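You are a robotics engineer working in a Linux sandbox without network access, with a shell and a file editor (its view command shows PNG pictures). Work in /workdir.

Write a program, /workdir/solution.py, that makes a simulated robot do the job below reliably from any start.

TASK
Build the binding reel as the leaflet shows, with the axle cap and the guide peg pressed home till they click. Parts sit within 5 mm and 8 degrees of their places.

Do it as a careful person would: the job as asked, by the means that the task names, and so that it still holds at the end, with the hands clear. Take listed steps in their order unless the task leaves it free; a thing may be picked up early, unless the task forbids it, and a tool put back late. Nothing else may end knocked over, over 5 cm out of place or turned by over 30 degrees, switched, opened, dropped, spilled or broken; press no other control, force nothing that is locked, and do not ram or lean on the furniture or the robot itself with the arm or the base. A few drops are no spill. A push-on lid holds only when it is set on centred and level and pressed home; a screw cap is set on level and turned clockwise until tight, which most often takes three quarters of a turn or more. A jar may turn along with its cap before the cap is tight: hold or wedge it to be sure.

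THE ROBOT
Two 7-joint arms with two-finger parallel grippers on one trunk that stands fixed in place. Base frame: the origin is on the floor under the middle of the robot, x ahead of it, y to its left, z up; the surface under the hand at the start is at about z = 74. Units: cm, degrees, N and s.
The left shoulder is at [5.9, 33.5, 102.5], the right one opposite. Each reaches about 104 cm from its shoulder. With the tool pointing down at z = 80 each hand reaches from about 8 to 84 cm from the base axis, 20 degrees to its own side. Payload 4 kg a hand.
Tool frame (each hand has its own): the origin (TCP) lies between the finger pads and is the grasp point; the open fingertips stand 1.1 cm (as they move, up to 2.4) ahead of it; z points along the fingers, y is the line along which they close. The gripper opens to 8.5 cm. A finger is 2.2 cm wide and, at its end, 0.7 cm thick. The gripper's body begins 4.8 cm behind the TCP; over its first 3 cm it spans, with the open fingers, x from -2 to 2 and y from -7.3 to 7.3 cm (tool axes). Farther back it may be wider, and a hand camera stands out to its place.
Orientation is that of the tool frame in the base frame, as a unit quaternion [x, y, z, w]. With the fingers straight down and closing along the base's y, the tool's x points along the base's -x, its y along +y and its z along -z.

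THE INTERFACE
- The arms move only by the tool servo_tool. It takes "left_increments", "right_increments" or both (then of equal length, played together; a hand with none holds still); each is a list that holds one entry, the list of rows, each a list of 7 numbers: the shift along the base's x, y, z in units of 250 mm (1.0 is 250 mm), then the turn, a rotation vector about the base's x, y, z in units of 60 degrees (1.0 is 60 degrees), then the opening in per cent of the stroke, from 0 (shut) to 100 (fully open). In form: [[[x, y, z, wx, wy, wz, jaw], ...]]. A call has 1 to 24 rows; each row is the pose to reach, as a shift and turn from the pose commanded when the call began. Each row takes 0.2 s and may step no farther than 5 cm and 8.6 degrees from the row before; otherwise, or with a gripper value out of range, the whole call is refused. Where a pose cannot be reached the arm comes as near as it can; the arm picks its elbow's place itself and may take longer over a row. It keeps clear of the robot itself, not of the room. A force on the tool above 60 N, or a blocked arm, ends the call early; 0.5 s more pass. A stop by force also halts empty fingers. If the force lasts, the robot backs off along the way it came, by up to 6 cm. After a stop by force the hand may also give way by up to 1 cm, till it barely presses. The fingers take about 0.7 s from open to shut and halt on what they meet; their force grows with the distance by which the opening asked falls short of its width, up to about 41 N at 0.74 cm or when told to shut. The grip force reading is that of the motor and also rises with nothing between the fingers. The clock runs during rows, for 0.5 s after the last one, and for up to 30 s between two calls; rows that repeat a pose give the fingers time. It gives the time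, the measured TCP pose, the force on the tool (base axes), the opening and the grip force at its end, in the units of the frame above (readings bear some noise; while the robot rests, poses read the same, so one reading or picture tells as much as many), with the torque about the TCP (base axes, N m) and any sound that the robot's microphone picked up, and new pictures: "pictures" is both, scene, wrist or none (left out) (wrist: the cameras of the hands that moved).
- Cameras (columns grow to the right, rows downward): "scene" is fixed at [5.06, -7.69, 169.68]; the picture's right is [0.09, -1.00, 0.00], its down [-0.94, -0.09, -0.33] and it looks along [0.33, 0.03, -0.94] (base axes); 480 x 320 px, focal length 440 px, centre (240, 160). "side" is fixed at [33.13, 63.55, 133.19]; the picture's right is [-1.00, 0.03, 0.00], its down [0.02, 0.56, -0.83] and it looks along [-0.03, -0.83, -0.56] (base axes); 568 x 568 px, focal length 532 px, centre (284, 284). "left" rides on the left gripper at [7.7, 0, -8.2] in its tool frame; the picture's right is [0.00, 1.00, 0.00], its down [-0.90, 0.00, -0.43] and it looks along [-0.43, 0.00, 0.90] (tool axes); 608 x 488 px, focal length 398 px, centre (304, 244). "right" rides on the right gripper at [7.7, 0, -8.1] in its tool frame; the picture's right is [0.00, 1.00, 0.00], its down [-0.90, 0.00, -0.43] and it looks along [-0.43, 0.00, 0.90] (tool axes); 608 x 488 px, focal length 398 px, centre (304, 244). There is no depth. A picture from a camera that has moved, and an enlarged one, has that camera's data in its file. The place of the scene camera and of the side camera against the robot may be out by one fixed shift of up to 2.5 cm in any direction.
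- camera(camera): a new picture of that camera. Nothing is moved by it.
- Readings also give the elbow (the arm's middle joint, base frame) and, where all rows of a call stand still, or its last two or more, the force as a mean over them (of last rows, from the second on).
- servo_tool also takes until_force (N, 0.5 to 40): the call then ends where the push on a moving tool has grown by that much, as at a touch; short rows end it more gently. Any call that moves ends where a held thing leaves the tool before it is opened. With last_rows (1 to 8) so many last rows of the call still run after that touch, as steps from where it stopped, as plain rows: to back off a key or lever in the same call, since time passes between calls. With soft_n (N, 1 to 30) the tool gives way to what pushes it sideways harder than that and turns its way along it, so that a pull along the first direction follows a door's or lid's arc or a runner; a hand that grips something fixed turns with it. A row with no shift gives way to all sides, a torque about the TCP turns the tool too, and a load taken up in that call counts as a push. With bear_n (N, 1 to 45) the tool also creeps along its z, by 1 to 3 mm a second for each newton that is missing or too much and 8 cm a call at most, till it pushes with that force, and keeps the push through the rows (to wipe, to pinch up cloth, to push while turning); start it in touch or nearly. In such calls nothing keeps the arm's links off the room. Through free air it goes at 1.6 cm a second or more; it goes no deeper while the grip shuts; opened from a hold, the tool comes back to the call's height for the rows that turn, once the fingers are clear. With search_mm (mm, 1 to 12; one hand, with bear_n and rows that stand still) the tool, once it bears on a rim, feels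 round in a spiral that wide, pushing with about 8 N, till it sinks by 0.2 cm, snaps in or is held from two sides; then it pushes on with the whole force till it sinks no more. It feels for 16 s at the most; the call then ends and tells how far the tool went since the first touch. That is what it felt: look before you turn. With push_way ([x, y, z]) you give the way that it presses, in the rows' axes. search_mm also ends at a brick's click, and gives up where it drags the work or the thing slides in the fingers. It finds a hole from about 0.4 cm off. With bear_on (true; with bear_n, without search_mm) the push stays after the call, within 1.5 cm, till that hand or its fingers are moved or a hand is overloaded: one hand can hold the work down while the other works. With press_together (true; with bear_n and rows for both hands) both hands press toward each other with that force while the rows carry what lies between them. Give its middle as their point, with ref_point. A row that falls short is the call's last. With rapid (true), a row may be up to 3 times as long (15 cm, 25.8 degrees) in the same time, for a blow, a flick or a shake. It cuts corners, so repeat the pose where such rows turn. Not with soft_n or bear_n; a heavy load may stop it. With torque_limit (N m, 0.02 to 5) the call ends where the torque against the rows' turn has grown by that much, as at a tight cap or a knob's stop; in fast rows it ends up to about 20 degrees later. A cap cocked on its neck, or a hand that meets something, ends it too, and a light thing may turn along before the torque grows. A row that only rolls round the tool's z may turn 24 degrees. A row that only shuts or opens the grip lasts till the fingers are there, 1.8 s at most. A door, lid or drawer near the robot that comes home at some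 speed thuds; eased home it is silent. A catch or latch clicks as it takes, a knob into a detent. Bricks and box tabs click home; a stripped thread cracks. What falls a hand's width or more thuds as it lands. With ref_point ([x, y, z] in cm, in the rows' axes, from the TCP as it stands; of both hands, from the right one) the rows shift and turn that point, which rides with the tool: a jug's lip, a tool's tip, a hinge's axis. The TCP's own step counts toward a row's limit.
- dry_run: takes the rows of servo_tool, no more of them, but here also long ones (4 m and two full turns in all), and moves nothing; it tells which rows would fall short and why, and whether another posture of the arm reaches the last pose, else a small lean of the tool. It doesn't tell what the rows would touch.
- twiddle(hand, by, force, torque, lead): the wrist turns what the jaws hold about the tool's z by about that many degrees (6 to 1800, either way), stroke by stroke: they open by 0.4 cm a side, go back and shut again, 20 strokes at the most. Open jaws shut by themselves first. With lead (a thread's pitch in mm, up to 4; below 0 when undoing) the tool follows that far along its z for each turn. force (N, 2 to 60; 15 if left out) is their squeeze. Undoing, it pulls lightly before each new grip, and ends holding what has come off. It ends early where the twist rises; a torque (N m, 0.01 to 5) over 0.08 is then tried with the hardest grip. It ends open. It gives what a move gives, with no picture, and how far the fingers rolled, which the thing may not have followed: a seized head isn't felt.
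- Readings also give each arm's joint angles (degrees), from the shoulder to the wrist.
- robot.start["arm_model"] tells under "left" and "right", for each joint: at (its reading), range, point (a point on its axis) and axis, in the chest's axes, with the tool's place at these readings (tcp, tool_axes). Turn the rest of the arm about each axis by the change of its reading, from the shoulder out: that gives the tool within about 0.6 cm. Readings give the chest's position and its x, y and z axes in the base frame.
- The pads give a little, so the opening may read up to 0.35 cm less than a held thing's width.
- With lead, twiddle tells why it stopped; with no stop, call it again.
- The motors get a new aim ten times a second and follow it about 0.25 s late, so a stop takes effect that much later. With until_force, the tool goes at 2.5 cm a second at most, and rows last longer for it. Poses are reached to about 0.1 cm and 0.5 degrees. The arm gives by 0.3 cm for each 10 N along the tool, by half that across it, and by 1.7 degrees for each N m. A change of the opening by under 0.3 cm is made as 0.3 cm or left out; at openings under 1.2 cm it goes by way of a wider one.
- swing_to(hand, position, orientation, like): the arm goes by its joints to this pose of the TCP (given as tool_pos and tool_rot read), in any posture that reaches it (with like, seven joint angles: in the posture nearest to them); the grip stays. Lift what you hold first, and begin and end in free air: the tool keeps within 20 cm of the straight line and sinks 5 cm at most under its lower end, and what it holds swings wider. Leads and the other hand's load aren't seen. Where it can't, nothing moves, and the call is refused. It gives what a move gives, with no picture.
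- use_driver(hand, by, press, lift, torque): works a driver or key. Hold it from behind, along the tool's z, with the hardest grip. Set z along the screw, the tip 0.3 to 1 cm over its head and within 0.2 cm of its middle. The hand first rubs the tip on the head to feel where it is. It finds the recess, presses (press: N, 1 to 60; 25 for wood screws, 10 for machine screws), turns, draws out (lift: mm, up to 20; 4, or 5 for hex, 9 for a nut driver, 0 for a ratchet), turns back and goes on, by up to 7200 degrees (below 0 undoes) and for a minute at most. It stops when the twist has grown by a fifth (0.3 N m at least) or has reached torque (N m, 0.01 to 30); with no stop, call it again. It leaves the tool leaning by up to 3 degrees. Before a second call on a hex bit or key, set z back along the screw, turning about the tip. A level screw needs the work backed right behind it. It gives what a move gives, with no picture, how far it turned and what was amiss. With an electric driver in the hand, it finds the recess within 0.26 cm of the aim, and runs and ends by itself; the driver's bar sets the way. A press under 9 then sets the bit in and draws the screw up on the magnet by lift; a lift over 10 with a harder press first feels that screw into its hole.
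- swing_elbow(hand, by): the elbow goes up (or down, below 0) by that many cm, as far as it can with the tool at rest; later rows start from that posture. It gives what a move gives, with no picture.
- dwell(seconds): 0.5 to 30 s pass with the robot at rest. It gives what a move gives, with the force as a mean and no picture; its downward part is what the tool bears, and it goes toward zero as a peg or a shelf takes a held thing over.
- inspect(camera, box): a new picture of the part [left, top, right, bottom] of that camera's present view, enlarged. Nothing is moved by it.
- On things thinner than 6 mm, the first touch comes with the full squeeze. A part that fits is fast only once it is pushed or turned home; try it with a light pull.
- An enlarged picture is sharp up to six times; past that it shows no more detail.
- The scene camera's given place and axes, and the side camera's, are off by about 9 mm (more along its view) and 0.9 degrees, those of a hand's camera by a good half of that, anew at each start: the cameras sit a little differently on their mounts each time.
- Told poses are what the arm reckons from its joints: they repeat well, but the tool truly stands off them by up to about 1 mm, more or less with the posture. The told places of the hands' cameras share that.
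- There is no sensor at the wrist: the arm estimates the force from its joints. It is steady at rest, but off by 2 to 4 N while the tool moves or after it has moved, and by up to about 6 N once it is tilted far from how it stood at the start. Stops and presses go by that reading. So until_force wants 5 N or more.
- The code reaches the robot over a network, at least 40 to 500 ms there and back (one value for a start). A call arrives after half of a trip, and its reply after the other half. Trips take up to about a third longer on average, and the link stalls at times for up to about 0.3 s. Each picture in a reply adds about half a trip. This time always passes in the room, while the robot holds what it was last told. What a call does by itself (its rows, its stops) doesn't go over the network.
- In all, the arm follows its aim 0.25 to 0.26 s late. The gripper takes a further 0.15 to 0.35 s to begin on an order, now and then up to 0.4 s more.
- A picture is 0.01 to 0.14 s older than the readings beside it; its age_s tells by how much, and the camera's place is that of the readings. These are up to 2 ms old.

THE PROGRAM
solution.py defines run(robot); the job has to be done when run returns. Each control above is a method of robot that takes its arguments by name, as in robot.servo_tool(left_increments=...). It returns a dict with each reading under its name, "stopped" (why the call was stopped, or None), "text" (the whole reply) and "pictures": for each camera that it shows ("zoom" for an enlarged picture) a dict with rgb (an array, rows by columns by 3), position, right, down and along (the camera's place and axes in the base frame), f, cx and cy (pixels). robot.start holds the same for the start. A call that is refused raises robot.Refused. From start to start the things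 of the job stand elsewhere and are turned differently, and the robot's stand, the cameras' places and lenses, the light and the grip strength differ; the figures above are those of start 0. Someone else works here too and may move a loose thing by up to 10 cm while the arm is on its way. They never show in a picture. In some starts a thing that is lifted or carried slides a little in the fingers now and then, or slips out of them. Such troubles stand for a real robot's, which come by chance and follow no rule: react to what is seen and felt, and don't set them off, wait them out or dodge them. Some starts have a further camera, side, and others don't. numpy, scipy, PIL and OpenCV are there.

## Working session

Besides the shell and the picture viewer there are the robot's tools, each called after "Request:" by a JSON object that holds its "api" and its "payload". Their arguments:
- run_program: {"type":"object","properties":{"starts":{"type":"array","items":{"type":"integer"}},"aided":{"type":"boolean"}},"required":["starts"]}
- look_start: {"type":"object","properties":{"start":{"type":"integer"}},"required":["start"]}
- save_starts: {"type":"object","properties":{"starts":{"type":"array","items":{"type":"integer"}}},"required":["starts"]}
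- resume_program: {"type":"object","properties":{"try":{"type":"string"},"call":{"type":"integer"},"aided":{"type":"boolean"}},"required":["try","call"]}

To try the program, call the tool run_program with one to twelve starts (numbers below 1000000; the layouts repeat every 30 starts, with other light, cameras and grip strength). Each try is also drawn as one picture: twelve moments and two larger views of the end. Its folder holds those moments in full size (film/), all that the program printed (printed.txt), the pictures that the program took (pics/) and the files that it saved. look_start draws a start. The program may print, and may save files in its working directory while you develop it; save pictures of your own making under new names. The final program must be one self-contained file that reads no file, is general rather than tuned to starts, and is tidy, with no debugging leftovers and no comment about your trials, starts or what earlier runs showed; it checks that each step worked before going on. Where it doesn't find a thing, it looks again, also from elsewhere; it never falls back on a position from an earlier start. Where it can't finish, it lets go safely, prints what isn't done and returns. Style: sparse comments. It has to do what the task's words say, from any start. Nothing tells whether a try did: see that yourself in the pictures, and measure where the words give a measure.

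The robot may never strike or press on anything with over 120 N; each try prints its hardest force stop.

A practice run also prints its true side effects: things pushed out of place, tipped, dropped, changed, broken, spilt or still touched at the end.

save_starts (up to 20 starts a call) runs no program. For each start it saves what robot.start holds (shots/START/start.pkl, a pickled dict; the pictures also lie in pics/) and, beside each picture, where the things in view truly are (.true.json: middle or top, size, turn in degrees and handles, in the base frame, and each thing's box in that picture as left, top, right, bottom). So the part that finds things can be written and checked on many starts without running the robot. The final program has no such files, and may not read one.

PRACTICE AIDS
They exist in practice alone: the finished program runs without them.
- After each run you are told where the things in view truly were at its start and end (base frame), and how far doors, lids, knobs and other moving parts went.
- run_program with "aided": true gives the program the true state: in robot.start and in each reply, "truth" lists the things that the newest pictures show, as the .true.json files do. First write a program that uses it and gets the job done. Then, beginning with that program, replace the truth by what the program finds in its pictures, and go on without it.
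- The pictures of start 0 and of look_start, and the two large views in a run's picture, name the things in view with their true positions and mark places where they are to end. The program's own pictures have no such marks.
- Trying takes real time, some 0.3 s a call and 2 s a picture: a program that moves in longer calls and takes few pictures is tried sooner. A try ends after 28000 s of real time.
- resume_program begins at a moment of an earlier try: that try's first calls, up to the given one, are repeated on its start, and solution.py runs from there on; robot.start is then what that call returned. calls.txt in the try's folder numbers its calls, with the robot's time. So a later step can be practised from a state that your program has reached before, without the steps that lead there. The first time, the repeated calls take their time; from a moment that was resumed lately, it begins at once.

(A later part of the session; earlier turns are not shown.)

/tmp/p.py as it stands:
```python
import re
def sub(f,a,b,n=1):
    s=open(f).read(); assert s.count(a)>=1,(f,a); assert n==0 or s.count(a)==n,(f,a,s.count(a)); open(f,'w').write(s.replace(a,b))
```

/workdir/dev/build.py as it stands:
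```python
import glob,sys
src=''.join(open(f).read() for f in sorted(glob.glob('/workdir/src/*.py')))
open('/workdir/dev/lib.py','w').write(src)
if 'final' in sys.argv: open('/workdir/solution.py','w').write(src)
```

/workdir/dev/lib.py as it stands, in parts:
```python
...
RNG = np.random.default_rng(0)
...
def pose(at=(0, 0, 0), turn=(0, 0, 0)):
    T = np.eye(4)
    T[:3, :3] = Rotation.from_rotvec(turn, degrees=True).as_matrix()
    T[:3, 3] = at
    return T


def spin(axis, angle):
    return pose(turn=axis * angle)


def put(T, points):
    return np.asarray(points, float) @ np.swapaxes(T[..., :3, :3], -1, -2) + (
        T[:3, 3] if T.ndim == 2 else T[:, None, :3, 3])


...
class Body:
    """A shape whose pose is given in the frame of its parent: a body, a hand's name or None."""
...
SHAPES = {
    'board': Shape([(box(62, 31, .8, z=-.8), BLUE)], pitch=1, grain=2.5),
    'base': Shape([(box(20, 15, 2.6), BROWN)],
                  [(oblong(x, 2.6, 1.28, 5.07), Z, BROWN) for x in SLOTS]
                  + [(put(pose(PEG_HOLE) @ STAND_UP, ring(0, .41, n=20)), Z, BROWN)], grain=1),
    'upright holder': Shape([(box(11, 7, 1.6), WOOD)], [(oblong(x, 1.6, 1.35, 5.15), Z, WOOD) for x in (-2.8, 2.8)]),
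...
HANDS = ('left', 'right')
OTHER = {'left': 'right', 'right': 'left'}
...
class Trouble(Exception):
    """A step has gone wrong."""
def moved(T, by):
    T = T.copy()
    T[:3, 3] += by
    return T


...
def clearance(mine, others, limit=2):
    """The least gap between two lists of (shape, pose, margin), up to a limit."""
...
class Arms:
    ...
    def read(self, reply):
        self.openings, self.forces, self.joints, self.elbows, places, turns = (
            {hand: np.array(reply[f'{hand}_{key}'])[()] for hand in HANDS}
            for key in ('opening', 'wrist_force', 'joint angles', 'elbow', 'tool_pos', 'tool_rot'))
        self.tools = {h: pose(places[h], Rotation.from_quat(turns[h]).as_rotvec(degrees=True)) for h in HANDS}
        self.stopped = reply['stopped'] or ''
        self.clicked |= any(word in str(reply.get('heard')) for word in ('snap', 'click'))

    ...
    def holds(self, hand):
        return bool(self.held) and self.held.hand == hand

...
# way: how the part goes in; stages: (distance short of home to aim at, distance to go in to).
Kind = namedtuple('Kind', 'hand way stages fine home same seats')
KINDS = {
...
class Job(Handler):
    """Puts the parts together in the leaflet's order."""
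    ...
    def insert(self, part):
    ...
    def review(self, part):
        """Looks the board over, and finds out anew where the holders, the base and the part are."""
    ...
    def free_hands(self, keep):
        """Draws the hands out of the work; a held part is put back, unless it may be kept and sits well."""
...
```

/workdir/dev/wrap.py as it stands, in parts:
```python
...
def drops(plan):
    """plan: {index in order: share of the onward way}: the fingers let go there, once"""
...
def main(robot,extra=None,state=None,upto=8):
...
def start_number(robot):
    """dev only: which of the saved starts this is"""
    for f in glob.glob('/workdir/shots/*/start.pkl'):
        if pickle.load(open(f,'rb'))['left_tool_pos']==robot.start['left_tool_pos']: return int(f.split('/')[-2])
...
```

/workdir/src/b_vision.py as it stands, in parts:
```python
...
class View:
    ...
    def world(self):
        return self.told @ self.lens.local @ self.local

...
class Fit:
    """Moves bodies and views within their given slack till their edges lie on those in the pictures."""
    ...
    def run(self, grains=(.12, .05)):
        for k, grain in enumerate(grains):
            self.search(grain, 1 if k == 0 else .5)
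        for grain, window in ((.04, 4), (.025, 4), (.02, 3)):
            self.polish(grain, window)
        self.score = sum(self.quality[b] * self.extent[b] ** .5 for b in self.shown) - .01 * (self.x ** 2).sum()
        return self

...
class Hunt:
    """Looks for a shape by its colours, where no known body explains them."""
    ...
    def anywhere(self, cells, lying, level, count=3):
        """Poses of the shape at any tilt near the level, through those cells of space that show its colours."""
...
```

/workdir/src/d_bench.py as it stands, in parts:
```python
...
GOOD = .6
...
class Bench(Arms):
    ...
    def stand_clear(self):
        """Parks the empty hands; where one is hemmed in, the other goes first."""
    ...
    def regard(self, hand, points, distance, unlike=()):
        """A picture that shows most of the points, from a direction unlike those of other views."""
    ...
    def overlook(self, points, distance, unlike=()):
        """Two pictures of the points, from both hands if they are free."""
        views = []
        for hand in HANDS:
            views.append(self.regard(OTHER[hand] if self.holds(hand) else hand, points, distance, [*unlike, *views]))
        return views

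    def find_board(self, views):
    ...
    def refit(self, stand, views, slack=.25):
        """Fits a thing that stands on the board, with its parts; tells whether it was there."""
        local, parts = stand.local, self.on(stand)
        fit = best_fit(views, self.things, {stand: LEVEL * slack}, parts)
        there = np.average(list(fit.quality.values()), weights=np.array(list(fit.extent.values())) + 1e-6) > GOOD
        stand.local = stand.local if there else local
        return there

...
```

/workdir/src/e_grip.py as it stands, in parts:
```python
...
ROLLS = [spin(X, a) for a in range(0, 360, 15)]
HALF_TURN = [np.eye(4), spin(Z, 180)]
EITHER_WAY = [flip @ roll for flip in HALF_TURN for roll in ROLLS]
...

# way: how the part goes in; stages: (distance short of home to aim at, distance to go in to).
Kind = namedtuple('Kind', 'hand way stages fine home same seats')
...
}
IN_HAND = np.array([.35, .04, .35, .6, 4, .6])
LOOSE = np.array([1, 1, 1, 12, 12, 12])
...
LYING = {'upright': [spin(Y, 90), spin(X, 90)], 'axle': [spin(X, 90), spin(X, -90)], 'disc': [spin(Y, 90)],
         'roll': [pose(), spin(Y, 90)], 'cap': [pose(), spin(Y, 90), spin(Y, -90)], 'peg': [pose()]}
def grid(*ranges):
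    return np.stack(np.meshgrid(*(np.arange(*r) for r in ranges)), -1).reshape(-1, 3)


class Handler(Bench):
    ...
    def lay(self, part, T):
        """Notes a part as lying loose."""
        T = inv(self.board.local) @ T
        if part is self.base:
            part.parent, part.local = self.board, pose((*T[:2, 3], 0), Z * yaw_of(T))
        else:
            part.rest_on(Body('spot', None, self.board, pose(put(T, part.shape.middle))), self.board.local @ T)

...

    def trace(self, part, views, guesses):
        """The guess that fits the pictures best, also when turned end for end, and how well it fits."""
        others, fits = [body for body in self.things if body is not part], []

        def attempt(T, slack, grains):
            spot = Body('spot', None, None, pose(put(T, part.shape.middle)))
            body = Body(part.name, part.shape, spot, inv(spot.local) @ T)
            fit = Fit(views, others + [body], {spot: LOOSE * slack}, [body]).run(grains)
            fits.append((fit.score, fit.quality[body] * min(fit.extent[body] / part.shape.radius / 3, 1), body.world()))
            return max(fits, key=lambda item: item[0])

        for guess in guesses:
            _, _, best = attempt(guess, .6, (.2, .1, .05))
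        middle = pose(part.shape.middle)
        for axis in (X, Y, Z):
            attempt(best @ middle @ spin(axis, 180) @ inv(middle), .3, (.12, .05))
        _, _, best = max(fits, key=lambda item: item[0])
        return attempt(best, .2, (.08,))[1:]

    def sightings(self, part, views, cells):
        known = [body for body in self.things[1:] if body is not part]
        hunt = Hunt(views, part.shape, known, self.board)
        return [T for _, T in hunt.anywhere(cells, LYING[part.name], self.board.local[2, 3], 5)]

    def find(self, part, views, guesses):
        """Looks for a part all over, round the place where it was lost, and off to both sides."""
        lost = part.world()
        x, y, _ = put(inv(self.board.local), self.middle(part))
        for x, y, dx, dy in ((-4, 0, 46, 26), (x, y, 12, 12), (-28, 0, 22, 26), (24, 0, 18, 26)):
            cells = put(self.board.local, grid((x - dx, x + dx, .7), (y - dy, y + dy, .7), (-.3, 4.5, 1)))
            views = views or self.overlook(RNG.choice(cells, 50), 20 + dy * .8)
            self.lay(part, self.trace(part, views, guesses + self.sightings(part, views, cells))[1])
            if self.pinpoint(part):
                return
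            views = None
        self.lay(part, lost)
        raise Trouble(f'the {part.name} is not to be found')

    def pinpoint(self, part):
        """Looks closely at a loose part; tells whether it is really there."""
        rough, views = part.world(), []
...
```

```bash
cd /workdir && n=$(grep -n "INJECT drop peg" runs/040_start16/trace.txt | head -1 | cut -d: -f1); sed -n "$n,\$p" runs/040_start16/trace.txt | awk '$1<=627' | grep -v -e "fit#" -e refit -e "park" -e settle -e " dry" | grep -v "plan peg P.*(0 .*plan(" | sed 's/  */ /g' | cut -c1-190 | head -40; sed -n '/^class Hunt/,$p' src/b_vision.py
```

```text
 543 755.0 INJECT drop peg P[-3.8 -6. 4.1] lean90 cam17
 545 757.6 !! Trouble the peg slipped from the fingers
 545 757.6 free_hands
 546 759.4 release
 554 773.5 review peg
 561 780.6 find peg . .
 561 780.6 trace peg . . -> (0.76 P[17.3 -8.7 2.3] lean66 cam175) cpu1.0
 568 793.6 trace peg . . -> (0.69 P[24.7 -9.3 0.3] lean113 cam-1) cpu0.8
 568 793.6 found peg [ 37.83 -28.85 74.85] x [-0.01 -1. -0.02] z [-0.92 -0. 0.4 ] | truth [([41.1, -4.0, 78.4], -74.0, 0)]
 573 803.5 mount peg
 573 803.5 fetch peg
 573 803.5 plan peg P[24.7 -9.3 -0. ] lean113 cam-1 . (0 0.82 3.45) -> None cpu0.3
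 573 803.5 plan peg P[24.7 -9.3 -0. ] lean113 cam-1 . () -> None cpu0.4
 573 803.5 plan peg P[24.7 -9.3 -0. ] lean113 cam-1 . () -> None cpu0.4
 573 803.5 nudge peg
 573 803.5 !! Trouble the peg lay awkwardly
 573 803.5 free_hands
 577 813.0 review peg
 583 818.5 find peg . .
 583 818.5 trace peg . . -> (0.86 P[16.8 -9.7 0. ] lean11 cam-175) cpu1.0
 590 831.4 trace peg . . -> (0.38 P[24. -9.4 2. ] lean170 cam-0) cpu0.8
 598 845.0 trace peg . . -> (0.59 P[16.5 -9.4 0.4] lean4 cam-180) cpu1.1
 603 851.7 trace peg . . -> (0.53 P[ 32.4 -15.8 0.6] lean177 cam4) cpu0.7
 609 858.2 trace peg . . -> (0.24 P[ 33.5 -16.1 0.2] lean177 cam0) cpu0.7
 626 882.3 !! Trouble the left hand fell short of its way. 
 626 882.3 follow failed: from [ 62.2 38.9 13.1 88.9 -55.1 40.6 -94.2] to P[ 24.4 -20.9 18.1] lean21 cam-130 [ 79. 46. 0. 63. 15. 56. 135.] at P[ 24.3 -20.8 26. ] lean20 cam-124 [ 57.2 52.5 
 627 882.3 found peg [ 31.1 -36.53 75.21] x [ 0.07 -1. 0.04] z [0.04 0.04 1. ] | truth [([41.1, -4.0, 78.4], -74.0, 0)]
 627 882.3 free_hands
class Hunt:
    """Looks for a shape by its colours, where no known body explains them."""

    def __init__(self, views, shape, known, board=None):
        self.views, self.shape, self.maps = views, shape, []
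        chosen = RNG.permutation(len(shape.skin))[:90]
        self.points, tints = shape.middle + .92 * (shape.skin[chosen] - shape.middle), shape.tints[chosen]
        colours, self.layer = np.unique(tints, return_inverse=True)
        for view in views:
            odds = view.shares()
            hands = view.mask([(shape, T) for shape, T, _ in view.blockers([])])
            cover = view.mask([(b.shape, b.world(view.tools)) for b in known if b.name != 'base'])
            layers = []
            for colour in colours:
                vote = 2 * odds[..., colour] - 1
                alike = view.mask([(b.shape, b.world(view.tools)) for b in known if colour in b.shape.tints])
                if board and colour in (WOOD, BROWN):
                    alike |= ~view.mask([(board.shape, board.world())])
                vote = np.where(alike, np.minimum(vote, .1), vote)
                vote = np.where(cover, np.maximum(vote, -.15), vote)
                layers.append(cv2.copyMakeBorder(np.where(hands, 0, vote), 1, 1, 1, 1, cv2.BORDER_CONSTANT, value=0))
            self.maps.append(np.float32(layers))

    def votes(self, points, layer):
        total = 0
        for view, maps in zip(self.views, self.maps):
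            u, v = np.moveaxis(np.clip(view.project(points)[0] + 1.5, 0, view.size + 1).astype(int), -1, 0)
            total = total + maps[layer, v, u]
        return total / len(self.views)

    def score(self, poses):
        return np.concatenate([self.votes(put(part, self.points), self.layer).mean(1)
                               for part in np.array_split(poses, len(poses) // 2000 + 1)])

    def shaken(self, poses, shift, turn):
        """The poses with random shifts, and turns about their middles, in the room's axes."""
        middles = put(poses, [self.shape.middle])[:, 0]
        turns = Rotation.from_rotvec(RNG.normal(size=middles.shape) * turn, degrees=True).as_matrix()
        poses = poses.copy()
        poses[:, :3, :3] = turns @ poses[:, :3, :3]
        poses[:, :3, 3] = middles + RNG.normal(size=middles.shape) * shift - poses[:, :3, :3] @ self.shape.middle
        return poses

    def climb(self, poses, shift, turn, count, score=None):
        """Improves the best few unlike poses by random steps; gives (score, pose), best first."""
        score = score or self.score
        order, found = poses[np.argsort(-score(poses))[:1500]], []
        for _ in range(count):
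            if not len(order):
                break
            best = order[:1]
            apart = norm(put(order, self.points[:12]) - put(best, self.points[:12]), axis=2).mean(1)
            order = order[apart > .3 * self.shape.radius]
            for scale in (1, .8, .6, .45, .3, .2, .12):
                tries = self.shaken(best[RNG.integers(len(best), size=200)], scale * shift, scale * turn)
                tries = np.concatenate([best, tries])
                scores = score(tries)
                best = tries[np.argsort(-scores)[:6]]
            found.append((scores.max(), best[0]))
        return sorted(found, key=lambda item: -item[0])

    def on_level(self, near, reach, turn, count=2, score=None):
        """Poses of the shape slid and turned on the level it stands on."""
        poses = np.repeat(near[None], 9000, 0)
        poses[:, :2, 3] += RNG.uniform(-reach, reach, (len(poses), 2))
        turns = Rotation.from_rotvec(RNG.uniform(-turn, turn, (len(poses), 1)) * Z, degrees=True)
        poses[:, :3, :3] = turns.as_matrix() @ near[:3, :3]
        return self.climb(poses, np.array([1, 1, 0]), 6 * Z, count, score)

    def anywhere(self, cells, lying, level, count=3):
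        """Poses of the shape at any tilt near the level, through those cells of space that show its colours."""
        chosen = RNG.integers(len(self.points), size=16000)
        turns = Rotation.from_rotvec(RNG.uniform(0, 360, (len(chosen), 1)) * Z, degrees=True).as_matrix()
        poses = np.array(lying)[RNG.integers(len(lying), size=len(chosen))]
        poses[:, :3, :3] = turns @ poses[:, :3, :3]
        poses[::3, :3, :3] = Rotation.from_quat(RNG.normal(size=(len(poses[::3]), 4))).as_matrix()
        poses[:, :3, 3] = -np.einsum('nij,nj->ni', poses[:, :3, :3], self.points[chosen])
        for layer in np.unique(self.layer):
            mine = self.layer[chosen] == layer
            poses[mine, :3, 3] += RNG.choice(cells[np.argsort(-self.votes(cells, layer))[:400]], mine.sum())

        def score(poses):
            lowest = (poses[:, 2, :3] @ self.points.T).min(1) + poses[:, 2, 3]
            return self.score(poses) - .03 * abs(lowest - level) - .3 * np.maximum(level - 1 - lowest, 0)

        return self.climb(poses, .7, 10, count, score)
```

```bash
cd /workdir && sed -n '/^class Fit/,/^class Hunt/p' src/b_vision.py
```

```text
class Fit:
    """Moves bodies and views within their given slack till their edges lie on those in the pictures."""

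    BINS = 16

    def __init__(self, views, bodies, slack, marks=(), view_slack=(.08, .12)):
        self.views, self.bodies = views, bodies
        self.shown = list(dict.fromkeys([b for b in slack if getattr(b, 'shape', None)] + list(marks)))
        slack = {**slack, **{v: np.repeat(view_slack, 3) for v in views}}
        self.frames = list(slack)
        self.slack = np.array([np.broadcast_to(slack[f], 6) for f in self.frames], float)
        for view in views:
            view.local = np.eye(4)
        self.starts = [f.local for f in self.frames]
        self.x = np.zeros(self.slack.shape)

    def apply(self):
        for frame, start, step in zip(self.frames, self.starts, self.x * self.slack):
            frame.local = start @ pose(step[:3], step[3:])

    def rates(self, body, points, tools):
        rates = np.zeros((len(points), len(self.frames), 6, 3))
        for link in body.chain():
            if link in self.frames:
                rates[:, self.frames.index(link)] = motion(link.world(tools), points)
        return rates

    def outline(self, view, limit):
        """Visible edge points: pixel, normal, pixels per cm, rates, colour, rim or crease, weight, owner."""
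        camera = view.world()
        eye, parts = camera[:3, 3], []
        for index, body in enumerate(self.shown):
            T, e = body.world(view.tools), body.shape.edges
            sight = unit(put(inv(T), eye) - e[:, :3])
            a, b = (e[:, 6:9] * sight).sum(1), (e[:, 9:12] * sight).sum(1)
            rim = a * b < 0
            e = np.c_[e, rim][rim | ((np.minimum(a, b) > .08) & (e[:, 15] > 0))]
            parts.append(np.c_[put(T, e[:, :3]), e[:, 3:6] @ T[:3, :3].T, e[:, 12:15] @ T[:3, :3].T,
                               e[:, 16:], np.full(len(e), index)])
        e = np.vstack(parts)
        e = e[view.shows(e[:, :3], self.bodies)]
        uv, depth = view.project(e[:, :3])
        along = (view.project(e[:, :3] + e[:, 3:6] * .01)[0] - uv) * 100
        normal = unit(along)[:, ::-1] * [1, -1]
        normal *= np.where(((view.project(e[:, :3] + e[:, 6:9] * .01)[0] - uv) * normal).sum(1) < 0, -1, 1)[:, None]
        weight = norm(along, axis=1) * depth / view.f * e[:, 10] * (.7 + .3 * e[:, 11])
        owner = e[:, 12].astype(int)
        keep = np.zeros(len(e), bool)
        for index in np.unique(owner):
            mine = np.flatnonzero(owner == index)
            stride = len(mine) // limit + 1
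            keep[mine[::stride]] = True
            weight[mine] *= stride
        e, uv, depth, normal, weight, owner = (v[keep] for v in (e, uv, depth, normal, weight, owner))
        slope = np.c_[normal * view.f, -((uv - view.centre) * normal).sum(1)] / depth[:, None] @ camera[:3, :3].T
        rates = np.zeros((len(e), len(self.frames), 6, 3))
        for index in np.unique(owner):
            rates[owner == index] = self.rates(self.shown[index], e[owner == index, :3], view.tools)
        for frame in (view, view.lens):
            if frame in self.frames:
                rates[:, self.frames.index(frame)] = -motion(camera, e[:, :3])
        rates = np.einsum('nfkd,nd->nfk', rates, slope) * self.slack
        return uv, normal, view.f / depth, rates, e[:, 9].astype(int), e[:, 11], weight, owner

    def measure(self, grain, limit):
        """Edge evidence across each outline point, in bins of about `grain` cm."""
        rows = []
        for view in self.views:
            uv, normal, scale, rates, colour, rim, weight, owner = self.outline(view, limit)
            if not len(uv):
                continue
            step = max(.8, grain * np.median(scale))
            across = np.arange(-self.BINS - 3, self.BINS + 4)[:, None, None] * step * normal[:, None, None]
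            aside = np.arange(-2, 3)[:, None] * max(1.5, min(step, 3)) * (normal[:, ::-1] * [1, -1])[:, None, None]
            grid = (uv[:, None, None] + across + aside).astype(np.float32).reshape(len(uv), -1, 2)
            rgb = cv2.remap(view.smooth(round(max(.7, .45 * step), 1)), grid, None, cv2.INTER_LINEAR,
                            borderMode=cv2.BORDER_REPLICATE).reshape(len(uv), -1, 5, 3).mean(2)
            jump = norm(rgb[:, 4:-2] - rgb[:, 2:-4], axis=2) / 20
            contrast = jump ** 2 * 200 / (rgb[:, 4:-2] + rgb[:, 2:-4] + 10).mean(2)
            like = view.likeness(rgb, colour)
            inside, outside = np.maximum(like[:, :-6], like[:, 1:-5]), np.minimum(like[:, 6:], like[:, 5:-1])
            apart = 1 - .5 * outside * (rim * (colour > WOOD))[:, None]
            evidence = contrast / (contrast + .5) * (.25 + .75 * inside) * apart
            rows.append((jump, evidence, rates / step, weight, owner, np.median(scale) / step + 0 * weight))
        return [np.concatenate(column) for column in zip(*rows)]

    def search(self, grain, spread):
        """Random search, frame by frame, for the offsets with the most evidence."""
        found = self.measure(grain, 120)
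        if not found:
            return
        jump, evidence, rates, weight = found[:4]
        crest = jump / (cv2.dilate(jump, np.ones((1, 5))) + 1e-6)
        table = cv2.GaussianBlur(evidence * crest ** 2, (5, 1), .8) * weight[:, None]
        offset = np.full(len(table), self.BINS + .5)
        for k in range(len(self.frames)):
            mine = np.flatnonzero(abs(rates[:, k]).sum(1) > 1e-6)
            if not len(mine):
                continue
            effect = rates[mine, k]
            sizes, axes = np.linalg.eigh(effect.T @ (effect * weight[mine, None]) / weight[mine].sum())
            sigma = np.minimum(spread, self.BINS / 2.2 / np.sqrt(abs(sizes) + 1e-9))
            floor = np.minimum(sigma * .3, .5 / np.sqrt(abs(sizes) + 1e-9))
            elite = np.zeros((1, 6))
            for count, shrink in ((1500, 1), (800, .4), (500, .2), (300, .1), (200, 0)):
                noise = RNG.normal(size=(count, 6)) * np.maximum(sigma * shrink, floor) @ axes.T * (self.slack[k] > 0)
                tries = np.vstack([elite, elite[RNG.integers(len(elite), size=count)] + noise])
                bins = np.clip(offset[mine] + tries @ effect.T, 0, 2 * self.BINS).astype(int)
                score = table[mine, bins].sum(1) - .15 * ((self.x[k] + tries) ** 2).sum(1)
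                elite = tries[np.argsort(-score)[:count // 30]]
            self.x[k] += elite[0]
            offset += rates[:, k] @ elite[0]
        self.apply()

    def polish(self, grain, window):
        """A robust least-squares step toward the nearest edges; also rates how well each body fits."""
        found = self.measure(grain, 250)
        self.quality, self.extent = ({b: 0. for b in self.shown} for _ in range(2))
        self.cover = np.eye(self.x.size)
        if not found:
            return
        jump, evidence, rates, weight, owner, scale = found
        left, mid, right = jump[:, :-2], jump[:, 1:-1], jump[:, 2:]
        spot = np.arange(1 - self.BINS, self.BINS) + np.clip(.5 * (left - right) / (left - 2 * mid + right - 1e-6), -.5, .5)
        peaks = evidence[:, 1:-1] * np.minimum(mid, 4) ** .3 * (mid >= np.maximum(left, right))
        rates, rows = rates.reshape(len(rates), -1), np.arange(len(rates))
        noise = np.hypot(.5, .025 * scale)
        step = np.zeros(self.x.size)
        for width in (window, window * .7, window * .5):
            pull = np.exp(-.5 * ((spot - (rates @ step)[:, None]) / (width * noise[:, None])) ** 2)
            best = (peaks * pull).argmax(1)
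            trust = evidence[rows, best + 1] * pull[rows, best] * weight / noise ** 2
            self.cover = inv(rates.T @ (rates * trust[:, None]) + np.eye(self.x.size))
            step = self.cover @ (rates.T @ (trust * spot[rows, best]) - self.x.ravel())
        self.x += step.reshape(-1, 6)
        self.apply()
        close = abs(spot - (rates @ step)[:, None]) < 2.5 * noise[:, None]
        match = np.minimum(2 * (evidence[:, 1:-1] * (peaks > 0) * close).max(1), 1)
        for index in np.unique(owner):
            self.extent[self.shown[index]] = weight[owner == index].sum()
            self.quality[self.shown[index]] = np.average(match[owner == index], weights=weight[owner == index] + 1e-9)

    def run(self, grains=(.12, .05)):
        for k, grain in enumerate(grains):
            self.search(grain, 1 if k == 0 else .5)
        for grain, window in ((.04, 4), (.025, 4), (.02, 3)):
            self.polish(grain, window)
        self.score = sum(self.quality[b] * self.extent[b] ** .5 for b in self.shown) - .01 * (self.x ** 2).sum()
        return self

    def forecast(self):
        """How sure the fit would be, judged without the pictures."""
        sure = np.eye(self.x.size)
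        for view in self.views:
            _, _, scale, rates, _, _, weight, _ = self.outline(view, 80)
            rates = rates.reshape(len(rates), self.x.size)
            sure += rates.T @ (rates * (.5 * weight / (.25 + (.025 * scale) ** 2))[:, None])
        self.cover = inv(sure)
        return self

    def doubt(self, body, target, point, tools):
        """Covariance of the offset between two bodies at a point."""
        point = np.array([point])
        rates = (self.rates(body, point, tools) - self.rates(target, point, tools))[0] * self.slack[..., None]
        rates = rates.reshape(-1, 3)
        return rates.T @ self.cover @ rates


def best_fit(views, bodies, slack, marks=(), grains=(.12, .05), tries=2):
    """The best of several fits from the same beginning."""
    starts, fits = {frame: frame.local for frame in slack}, []
    for _ in range(tries):
        for frame, local in starts.items():
            frame.local = local
        fits.append(Fit(views, bodies, slack, marks).run(grains))
    best = max(fits, key=lambda fit: fit.score)
    best.apply()
    return best


class Hunt:
```

```bash
cd /workdir && cat > /tmp/e3.py <<'E'
exec(open('/tmp/p.py').read())
V,B,G,J='src/b_vision.py','src/d_bench.py','src/e_grip.py','src/f_job.py'
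sub(B,'''        """Two pictures of the points, from both hands if they are free."""
        views = []
        for hand in HANDS:
            views.append(self.regard(OTHER[hand] if self.holds(hand) else hand, points, distance, [*unlike, *views]))
        return views
''','''        """Two pictures of the points, from both hands if they are free and can get there."""
        views = []
        for hand in [hand for hand in HANDS * 2 if not self.holds(hand)]:
            try:
                views.append(self.regard(hand, points, distance, [*unlike, *views]))
            except Trouble:
                self.stand_clear()
            if len(views) == 2:
                return views
        raise Trouble('the hands find no view')
''')
s=open(G).read(); a=s.index('    def trace(')
s=s[:a]+'''    def trace(self, part, views, guesses):
        """The guess that fits the pictures best, also when turned end for end, and how well it fits."""
        others, fits = [body for body in self.things if body is not part], []
        solid = [(body.shape, body.world(), 0) for body in others[1:]
                 if body is not self.packed[part][0] and body.name != KINDS[part.name].host]

        def attempt(T, slack, grains):
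            spot = Body('spot', None, None, pose(put(T, part.shape.middle)))
            body = Body(part.name, part.shape, spot, inv(spot.local) @ T)
            fit = Fit(views, others + [body], {spot: LOOSE * slack}, [body]).run(grains)
            credit = 1 if clearance([(part.shape, body.world(), 0)], solid, 0) > -.3 else .5
            seen = min(fit.extent[body] / part.shape.radius / 3, 1)
            fits.append((fit.score * credit, fit.quality[body] * seen * credit, body.world()))
            return max(fits, key=lambda item: item[0])

        for guess in guesses:
            _, _, best = attempt(guess, .6, (.2, .1, .05))
        middle = pose(part.shape.middle)
        for flipped in [best @ middle @ spin(axis, 180) @ inv(middle) for axis in (X, Y, Z)]:
            _, _, best = attempt(flipped, .3, (.12, .05))
        return attempt(best, .2, (.08,))[1:]

    def sightings(self, part, views, cells):
        known = [body for body in self.things[1:] if body is not part]
        resting = LYING[part.name] + [self.packed[part][1]]
        hunt = Hunt(views, part.shape, known, self.board)
        return [T for _, T in hunt.anywhere(cells, resting, self.board.local[2, 3], 5)]

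    def find(self, part, views, guesses):
        """Looks for a part all over, round the place where it was lost, and off to both sides."""
        self.lay(part, part.world())
        x, y, _ = put(inv(self.board.local), self.middle(part))
        for x, y, dx, dy in ((-4, 0, 46, 26), (x, y, 12, 12), (-28, 0, 22, 26), (24, 0, 18, 26)):
            cells = put(self.board.local, grid((x - dx, x + dx, .7), (y - dy, y + dy, .7), (-.3, 4.5, 1)))
            views = views or self.overlook(RNG.choice(cells, 50), 20 + dy * .8)
            if self.pinpoint(part, self.trace(part, views, guesses + self.sightings(part, views, cells))[1]):
                return
            views = None
        raise Trouble(f'the {part.name} is not to be found')

    def pinpoint(self, part, rough):
        """Looks closely at a loose part's rough place; tells whether it is really there."""
        cells, views = put(rough, part.shape.middle) + grid((-9, 9, .5), (-9, 9, .5), (-3, 3, .6)), []
        for _ in range(2):
            try:
                views += self.overlook(put(rough, part.shape.skin[::6]), 28, views)
            except Trouble:
                break
            quality, T = self.trace(part, views, [rough] + self.sightings(part, views, cells))
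            if quality > GOOD + .05 * (part.name != 'axle'):
                lowest = put(T, part.shape.corners)[:, 2].min() - self.board.local[2, 3]
                hover = [lowest - floor for floor in (-.8, 0, 2.6) if -.25 < lowest - floor < .4]
                self.lay(part, moved(T, -Z * sum(hover)))
                return True
        return False
'''
a=s.index('# way: how the part'); b=s.index('IN_HAND =')
s=s[:a]+'''# way: how the part goes in; stages: (distance short of home to aim at, distance to go in to); fine: how well to aim;
# home: how far short it may end; same: turns that leave it as it was; seats: turns in which it may go in.
Kind = namedtuple('Kind', 'hand host way stages fine home same seats')
KINDS = {
    'upright': Kind('right', 'base', -Z, [(2.25, 0)], .04, .15, HALF_TURN, HALF_TURN),
    'axle': Kind('right', 'upright', -X, [(12.95, 11.4), (7.5, 5.8), (None, 0)], .05, .3,
                 [spin(X, a) for a in (0, 8, -8, 16, -16)], ROLLS),
    'disc': Kind('left', 'axle', X, [(.35, 0)], .05, .4, EITHER_WAY, ROLLS),
    'roll': Kind('left', 'axle', X, [(.35, 0)], .1, .4, EITHER_WAY, ROLLS),
    'cap': Kind('left', 'axle', X, [(.3, 1)], .04, .2, ROLLS, ROLLS),
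    'peg': Kind('left', 'base', X, [(1.65, .6)], .04, .2, ROLLS, ROLLS),
    'base': Kind('right', 'board', -Z, [], 0, 0, [np.eye(4)], [np.eye(4)]),
}
'''+s[b:]
open(G,'w').write(s)
E
python3 /tmp/e3.py && python3 dev/build.py && bash dev/mockall.sh | sort | uniq -c; cat dev/st.py
```

```text
      1       1 base plan(left c0.0 w4.2)
      1       1 base plan(right c0.0 w4.2)
      1      30 axle plan(right c0.0 w2.1)
      1      30 cap plan(left c0.5 w2.4)
      1      30 peg plan(left c0.0 w1.8)
      1      30 roll plan(left c0.0 w5.5)
      1      60 disc plan(left c0.0 w0.6)
      1      60 upright plan(right c0.0 w5.0)
      1 /tmp/mock0.txt:8 /tmp/mock1.txt:8 /tmp/mock2.txt:8 /tmp/mock3.txt:8 /tmp/mock4.txt:8 /tmp/mock5.txt:8 /tmp/mock6.txt:8 /tmp/mock7.txt:8 /tmp/mock8.txt:8 /tmp/mock9.txt:8 
     30 The reel is built.
"""load(run,n) -> Job from a checkpoint, with a stand-in robot"""
import sys,glob,pickle
sys.path.insert(0,'/workdir/dev')
from lib import *
import lib
np.set_printoptions(precision=2,suppress=True,linewidth=200)
class R:
    class Refused(Exception): pass
    def dry_run(s,**k): return {'text':''}
def states(run): return sorted(int(f.split('state')[-1][:-4]) for f in glob.glob(f'/workdir/runs/{run}/fits/state*.pkl'))
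def load(run,n):
    d,start=pickle.load(open(f'/workdir/runs/{run}/fits/state{n}.pkl','rb'))
    j=Job.__new__(Job); j.__dict__.update(d); j.robot=R(); j.robot.start=start; return j
def six(T): return np.r_[T[:3,3],turn_of(T)]
```

```bash
cd /workdir && cat > /tmp/e4.py <<'E'
exec(open('/tmp/p.py').read())
G='src/e_grip.py'
sub(G,"""        solid = [(body.shape, body.world(), 0) for body in others[1:]
                 if body is not self.packed[part][0] and body.name != KINDS[part.name].host]
""","""        lookalikes = [(body.shape, body.world(), 0) for body in others
                      if body.shape.tints[0] == part.shape.tints[0] and body is not self.packed[part][0]]
""")
sub(G,"body.world(), 0)], solid, 0)","body.world(), 0)], lookalikes, 0)")
sub(G,"'hand host way","'hand way")
s=open(G).read()
s=re.sub(r"Kind\('(right|left)', '\w+', ",r"Kind('\1', ",s); open(G,'w').write(s)
E
python3 /tmp/e4.py && python3 dev/build.py && grep -n "Kind(" src/e_grip.py | cut -c1-100; python3 - <<'E'
import sys; sys.path.insert(0,'/workdir/dev')
from lib import *
print({k:int(v.tints[0]) for k,v in SHAPES.items()})
E
ls runs/040_start16/fits/*.pkl | grep -o "state5[0-9]*" | tr '\n' ' '; ls runs/040_start11/fits/*.pkl | grep -o "state[45][0-9]*" | tr '\n' ' '; grep -n "INJECT drop cap" -A3 runs/040_start11/trace.txt | cut -c1-100
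cat > solution.py <<'E'
import sys; sys.path.insert(0,'/workdir/dev')
import wrap
from wrap import *
def fix(w):
    a=Job.assemble
    def assemble(self):
        self.misses=[]; self.free_hands(False); self.review(self.order[len(self.done)]); a(self)
    Job.assemble=assemble
def run(robot): wrap.main(robot,fix,state=('040_start16',545))
E
```

```text
51:    'upright': Kind('right', -Z, [(2.25, 0)], .04, .15, HALF_TURN, HALF_TURN),
52:    'axle': Kind('right', -X, [(12.95, 11.4), (7.5, 5.8), (None, 0)], .05, .3,
54:    'disc': Kind('left', X, [(.35, 0)], .05, .4, EITHER_WAY, ROLLS),
55:    'roll': Kind('left', X, [(.35, 0)], .1, .4, EITHER_WAY, ROLLS),
56:    'cap': Kind('left', X, [(.3, 1)], .04, .2, ROLLS, ROLLS),
57:    'peg': Kind('left', X, [(1.65, .6)], .04, .2, ROLLS, ROLLS),
58:    'base': Kind('right', -Z, [], 0, 0, [np.eye(4)], [np.eye(4)]),
{'board': 0, 'base': 1, 'upright holder': 2, 'axle rest': 2, 'disc holder': 2, 'roll rest': 2, 'peg holder': 2, 'leaflet': 7, 'table': 2, 'upright': 2, 'axle': 6, 'disc': 3, 'roll': 4, 'cap': 5, 'peg': 2}
state528 state545 state573 state409 state460 state477 state508 state525 state553 state558 state586 state591 591: 475  815.6     INJECT drop cap P[-11.8  -2.    6.3] lean180 cam-0
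592- 477  818.8     !! Trouble the cap slipped from the fingers
593- 477  818.8  free_hands
594- 478  820.8   release
```

Request:
{"api": "resume_program", "payload": {"try": "040_start16", "call": 545, "aided": true}}

```text
start 16: the program ran to its end; ended at 888 s after 98 calls; force stops 0; side effects: none; picture: runs/041_start16/film.png
truly, at the start (base frame, cm): reel base middle [54.0, -5.3, 76.1], turned 101.0 degrees; reel upright middle [55.6, -26.9, 80.8], turned -90.0 degrees; reel upright middle [55.7, -32.5, 80.8], turned -90.0 degrees; crank axle middle [39.7, -28.3, 79.0], turned -87.0 degrees; reel disc middle [55.5, 15.3, 79.6], turned 6.0 degrees; reel disc middle [55.5, 11.3, 79.6], turned 6.0 degrees; coral binding roll middle [39.5, 16.2, 78.3], turned 59.0 degrees; axle cap middle [39.5, 8.2, 76.8], turned 169.0 degrees; guide peg middle [37.6, -3.8, 79.0], turned -90.0 degrees; axle rest middle [39.6, -26.8, 78.0], turned -90.0 degrees; upright holder middle [55.7, -29.7, 75.6], turned -90.0 degrees; roll rest middle [39.5, 12.2, 75.3], turned -90.0 degrees; disc holder middle [55.5, 13.3, 76.1], turned -90.0 degrees; blue project board middle [47.1, -7.7, 74.4], turned -90.0 degrees; peg holder middle [37.6, -3.8, 75.8], turned -90.0 degrees; binding reel leaflet middle [78.5, -9.0, 87.3], turned -102.0 degrees
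truly, at the end (base frame, cm): reel base middle [52.1, -8.7, 76.1], turned -90.0 degrees; reel upright middle [52.1, -10.7, 81.0], turned -90.0 degrees; reel upright middle [52.1, -16.2, 81.0], turned -90.0 degrees; crank axle middle [52.1, -12.4, 82.7], turned 53.0 degrees; reel disc middle [52.1, -6.0, 84.5], turned 1.0 degrees; reel disc middle [52.1, -9.8, 84.5], turned 180.0 degrees; coral binding roll middle [52.1, -7.9, 84.5], turned 180.0 degrees; axle cap middle [52.1, -4.5, 84.5], turned 172.0 degrees; guide peg middle [46.2, -4.3, 79.6], turned -55.0 degrees; disc holder middle [55.5, 13.3, 76.1], turned -90.0 degrees; upright holder middle [56.7, -29.6, 75.6], turned -85.0 degrees; axle rest middle [39.6, -26.7, 78.0], turned -90.0 degrees; roll rest middle [39.5, 12.2, 75.3], turned -90.0 degrees; peg holder middle [37.6, -3.8, 75.8], turned -90.0 degrees; blue project board middle [47.1, -7.7, 74.4], turned -90.0 degrees
The reel is built.
calls 643 t 888 real 213 cpu 16 done 8
```

```bash
cd /workdir && f=runs/040_start13/trace.txt; for n in $(grep -n "axle is not where" $f | cut -d: -f1); do sed -n "1,${n}p" $f | grep -e "found axle" | tail -1 | sed 's/  */ /g' | cut -c1-170; sed -n "$((n-6)),${n}p" $f | sed 's/  */ /g' | cut -c1-170; done; f=runs/040_start14/trace.txt; n=$(grep -n "finds no view" $f | head -1 | cut -d: -f1); sed -n "1,$((n+1))p" $f | grep -v -e "fit#" -e settle | tail -12 | sed 's/  */ /g' | cut -c1-170
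```

```text
 226 344.7 found axle [ 42.28 -25.54 75.57] x [ 0.27 -0.96 0.05] z [0.96 0.28 0.06] | truth [([42.3, -25.4, 75.6], 16.0, 92)]
 232 357.2 plan axle P[11.6 -1.2 0.5] lean93 cam16 . (0 6.47 14.75) -> plan(right c3.0 w1.0) cpu0.5
 232 357.2 take axle plan(right c3.0 w1.0)
 236 364.6 travel right P[21.7 2.6 11.6] lean5 cam-164 j [ 4 29 -9 106 10 50 86] elbow y -27 5s cpu0.0
 237 364.6 fit#173 axle:0.54/46 | spot[-0.12 0.02 0. 0. 0. -0.01]
 237 364.6 fit#174 axle:0.55/46 | spot[-0.13 0.02 0. 0. 0. -0.07]
 237 364.6 refit spot . -> False cpu0.1
 237 364.6 !! Trouble the axle is not where it was
 302 408.1 found axle [ 42.35 -25.57 75.58] x [ 0.27 -0.96 0.04] z [0.96 0.27 0.04] | truth [([42.3, -25.4, 75.6], 16.0, 92)]
 307 418.1 plan axle P[11.6 -1.1 0.5] lean92 cam16 . (0 6.47 14.75) -> plan(right c3.0 w1.0) cpu0.4
 307 418.1 take axle plan(right c3.0 w1.0)
 311 425.4 travel right P[21.8 2.6 11.6] lean5 cam-164 j [ 3 29 -10 106 10 50 87] elbow y -27 5s cpu0.1
 312 425.4 fit#209 axle:0.54/46 | 
 312 425.4 fit#210 axle:0.54/46 | 
 312 425.4 refit spot . -> False cpu0.1
 312 425.4 !! Trouble the axle is not where it was
 357 464.2 found axle [ 42.37 -25.57 75.58] x [ 0.27 -0.96 0.04] z [0.96 0.27 0.04] | truth [([42.3, -25.4, 75.6], 16.0, 92)]
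 362 474.5 plan axle P[11.6 -1.1 0.5] lean92 cam16 . (0 6.47 14.75) -> plan(right c3.0 w1.0) cpu0.4
 362 474.5 take axle plan(right c3.0 w1.0)
 366 481.7 travel right P[21.7 2.8 11.6] lean6 cam-164 j [ 4 30 -10 105 10 52 86] elbow y -27 5s cpu0.1
 367 481.7 fit#245 axle:0.57/45 | 
 367 481.7 fit#246 axle:0.58/45 | 
 367 481.7 refit spot . -> False cpu0.1
 367 481.7 !! Trouble the axle is not where it was
 208 290.3 carry P[11.2 4.9 9.8] lean60 cam-0
 211 291.5 grip_is_good -> True cpu0.2
 212 293.2 travel right P[20. 4.9 11.8] lean0 cam180 j [ 10 36 -12 92 9 53 65] elbow y -31 3s cpu0.2
 212 293.2 watch axle
 214 293.2 measure axle 0.10 -> (14.90 0.05 1.07) cpu1.0
 214 293.2 align axle 12.95
 220 298.5 measure axle -> (13.85 0.33 4.82) cpu1.0
 225 302.2 measure axle -> (13.16 0.42 3.01) cpu1.1
 230 305.8 measure axle -> (13.06 0.44 2.68) cpu0.9
 230 305.8 watch axle
 230 305.8 !! Trouble the left hand finds no view
 230 305.8 free_hands
```

```bash
cd /workdir && cat > /tmp/e5.py <<'E'
exec(open('/tmp/p.py').read())
sub('src/d_bench.py',"""        there = np.average(list(fit.quality.values()), weights=np.array(list(fit.extent.values())) + 1e-6) > GOOD
""","""        quality = np.average(list(fit.quality.values()), weights=np.array(list(fit.extent.values())) + 1e-6)
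        there = quality > (GOOD if stand.shape else GOOD - .1)
""")
E
python3 /tmp/e5.py && python3 dev/build.py && cat > solution.py <<'E'
import sys; sys.path.insert(0,'/workdir/dev')
import wrap
from wrap import *
P={11:drops({0:.9,2:.9,3:.4,4:.8,6:.5}),
   15:drops({3:.5,5:.7,6:.3}),
   18:drops({1:.5,3:.65,6:.6,7:.6}),
   19:drops({0:.4,2:.4,5:.9,6:.7}),
   20:drops({1:.8,4:.3,5:.45,6:.4,7:.4}),
   21:drops({2:.75,3:.9,4:.7,7:.8})}
def run(robot): wrap.main(robot,P[start_number(robot)])
E
```

```text
(no output)
```

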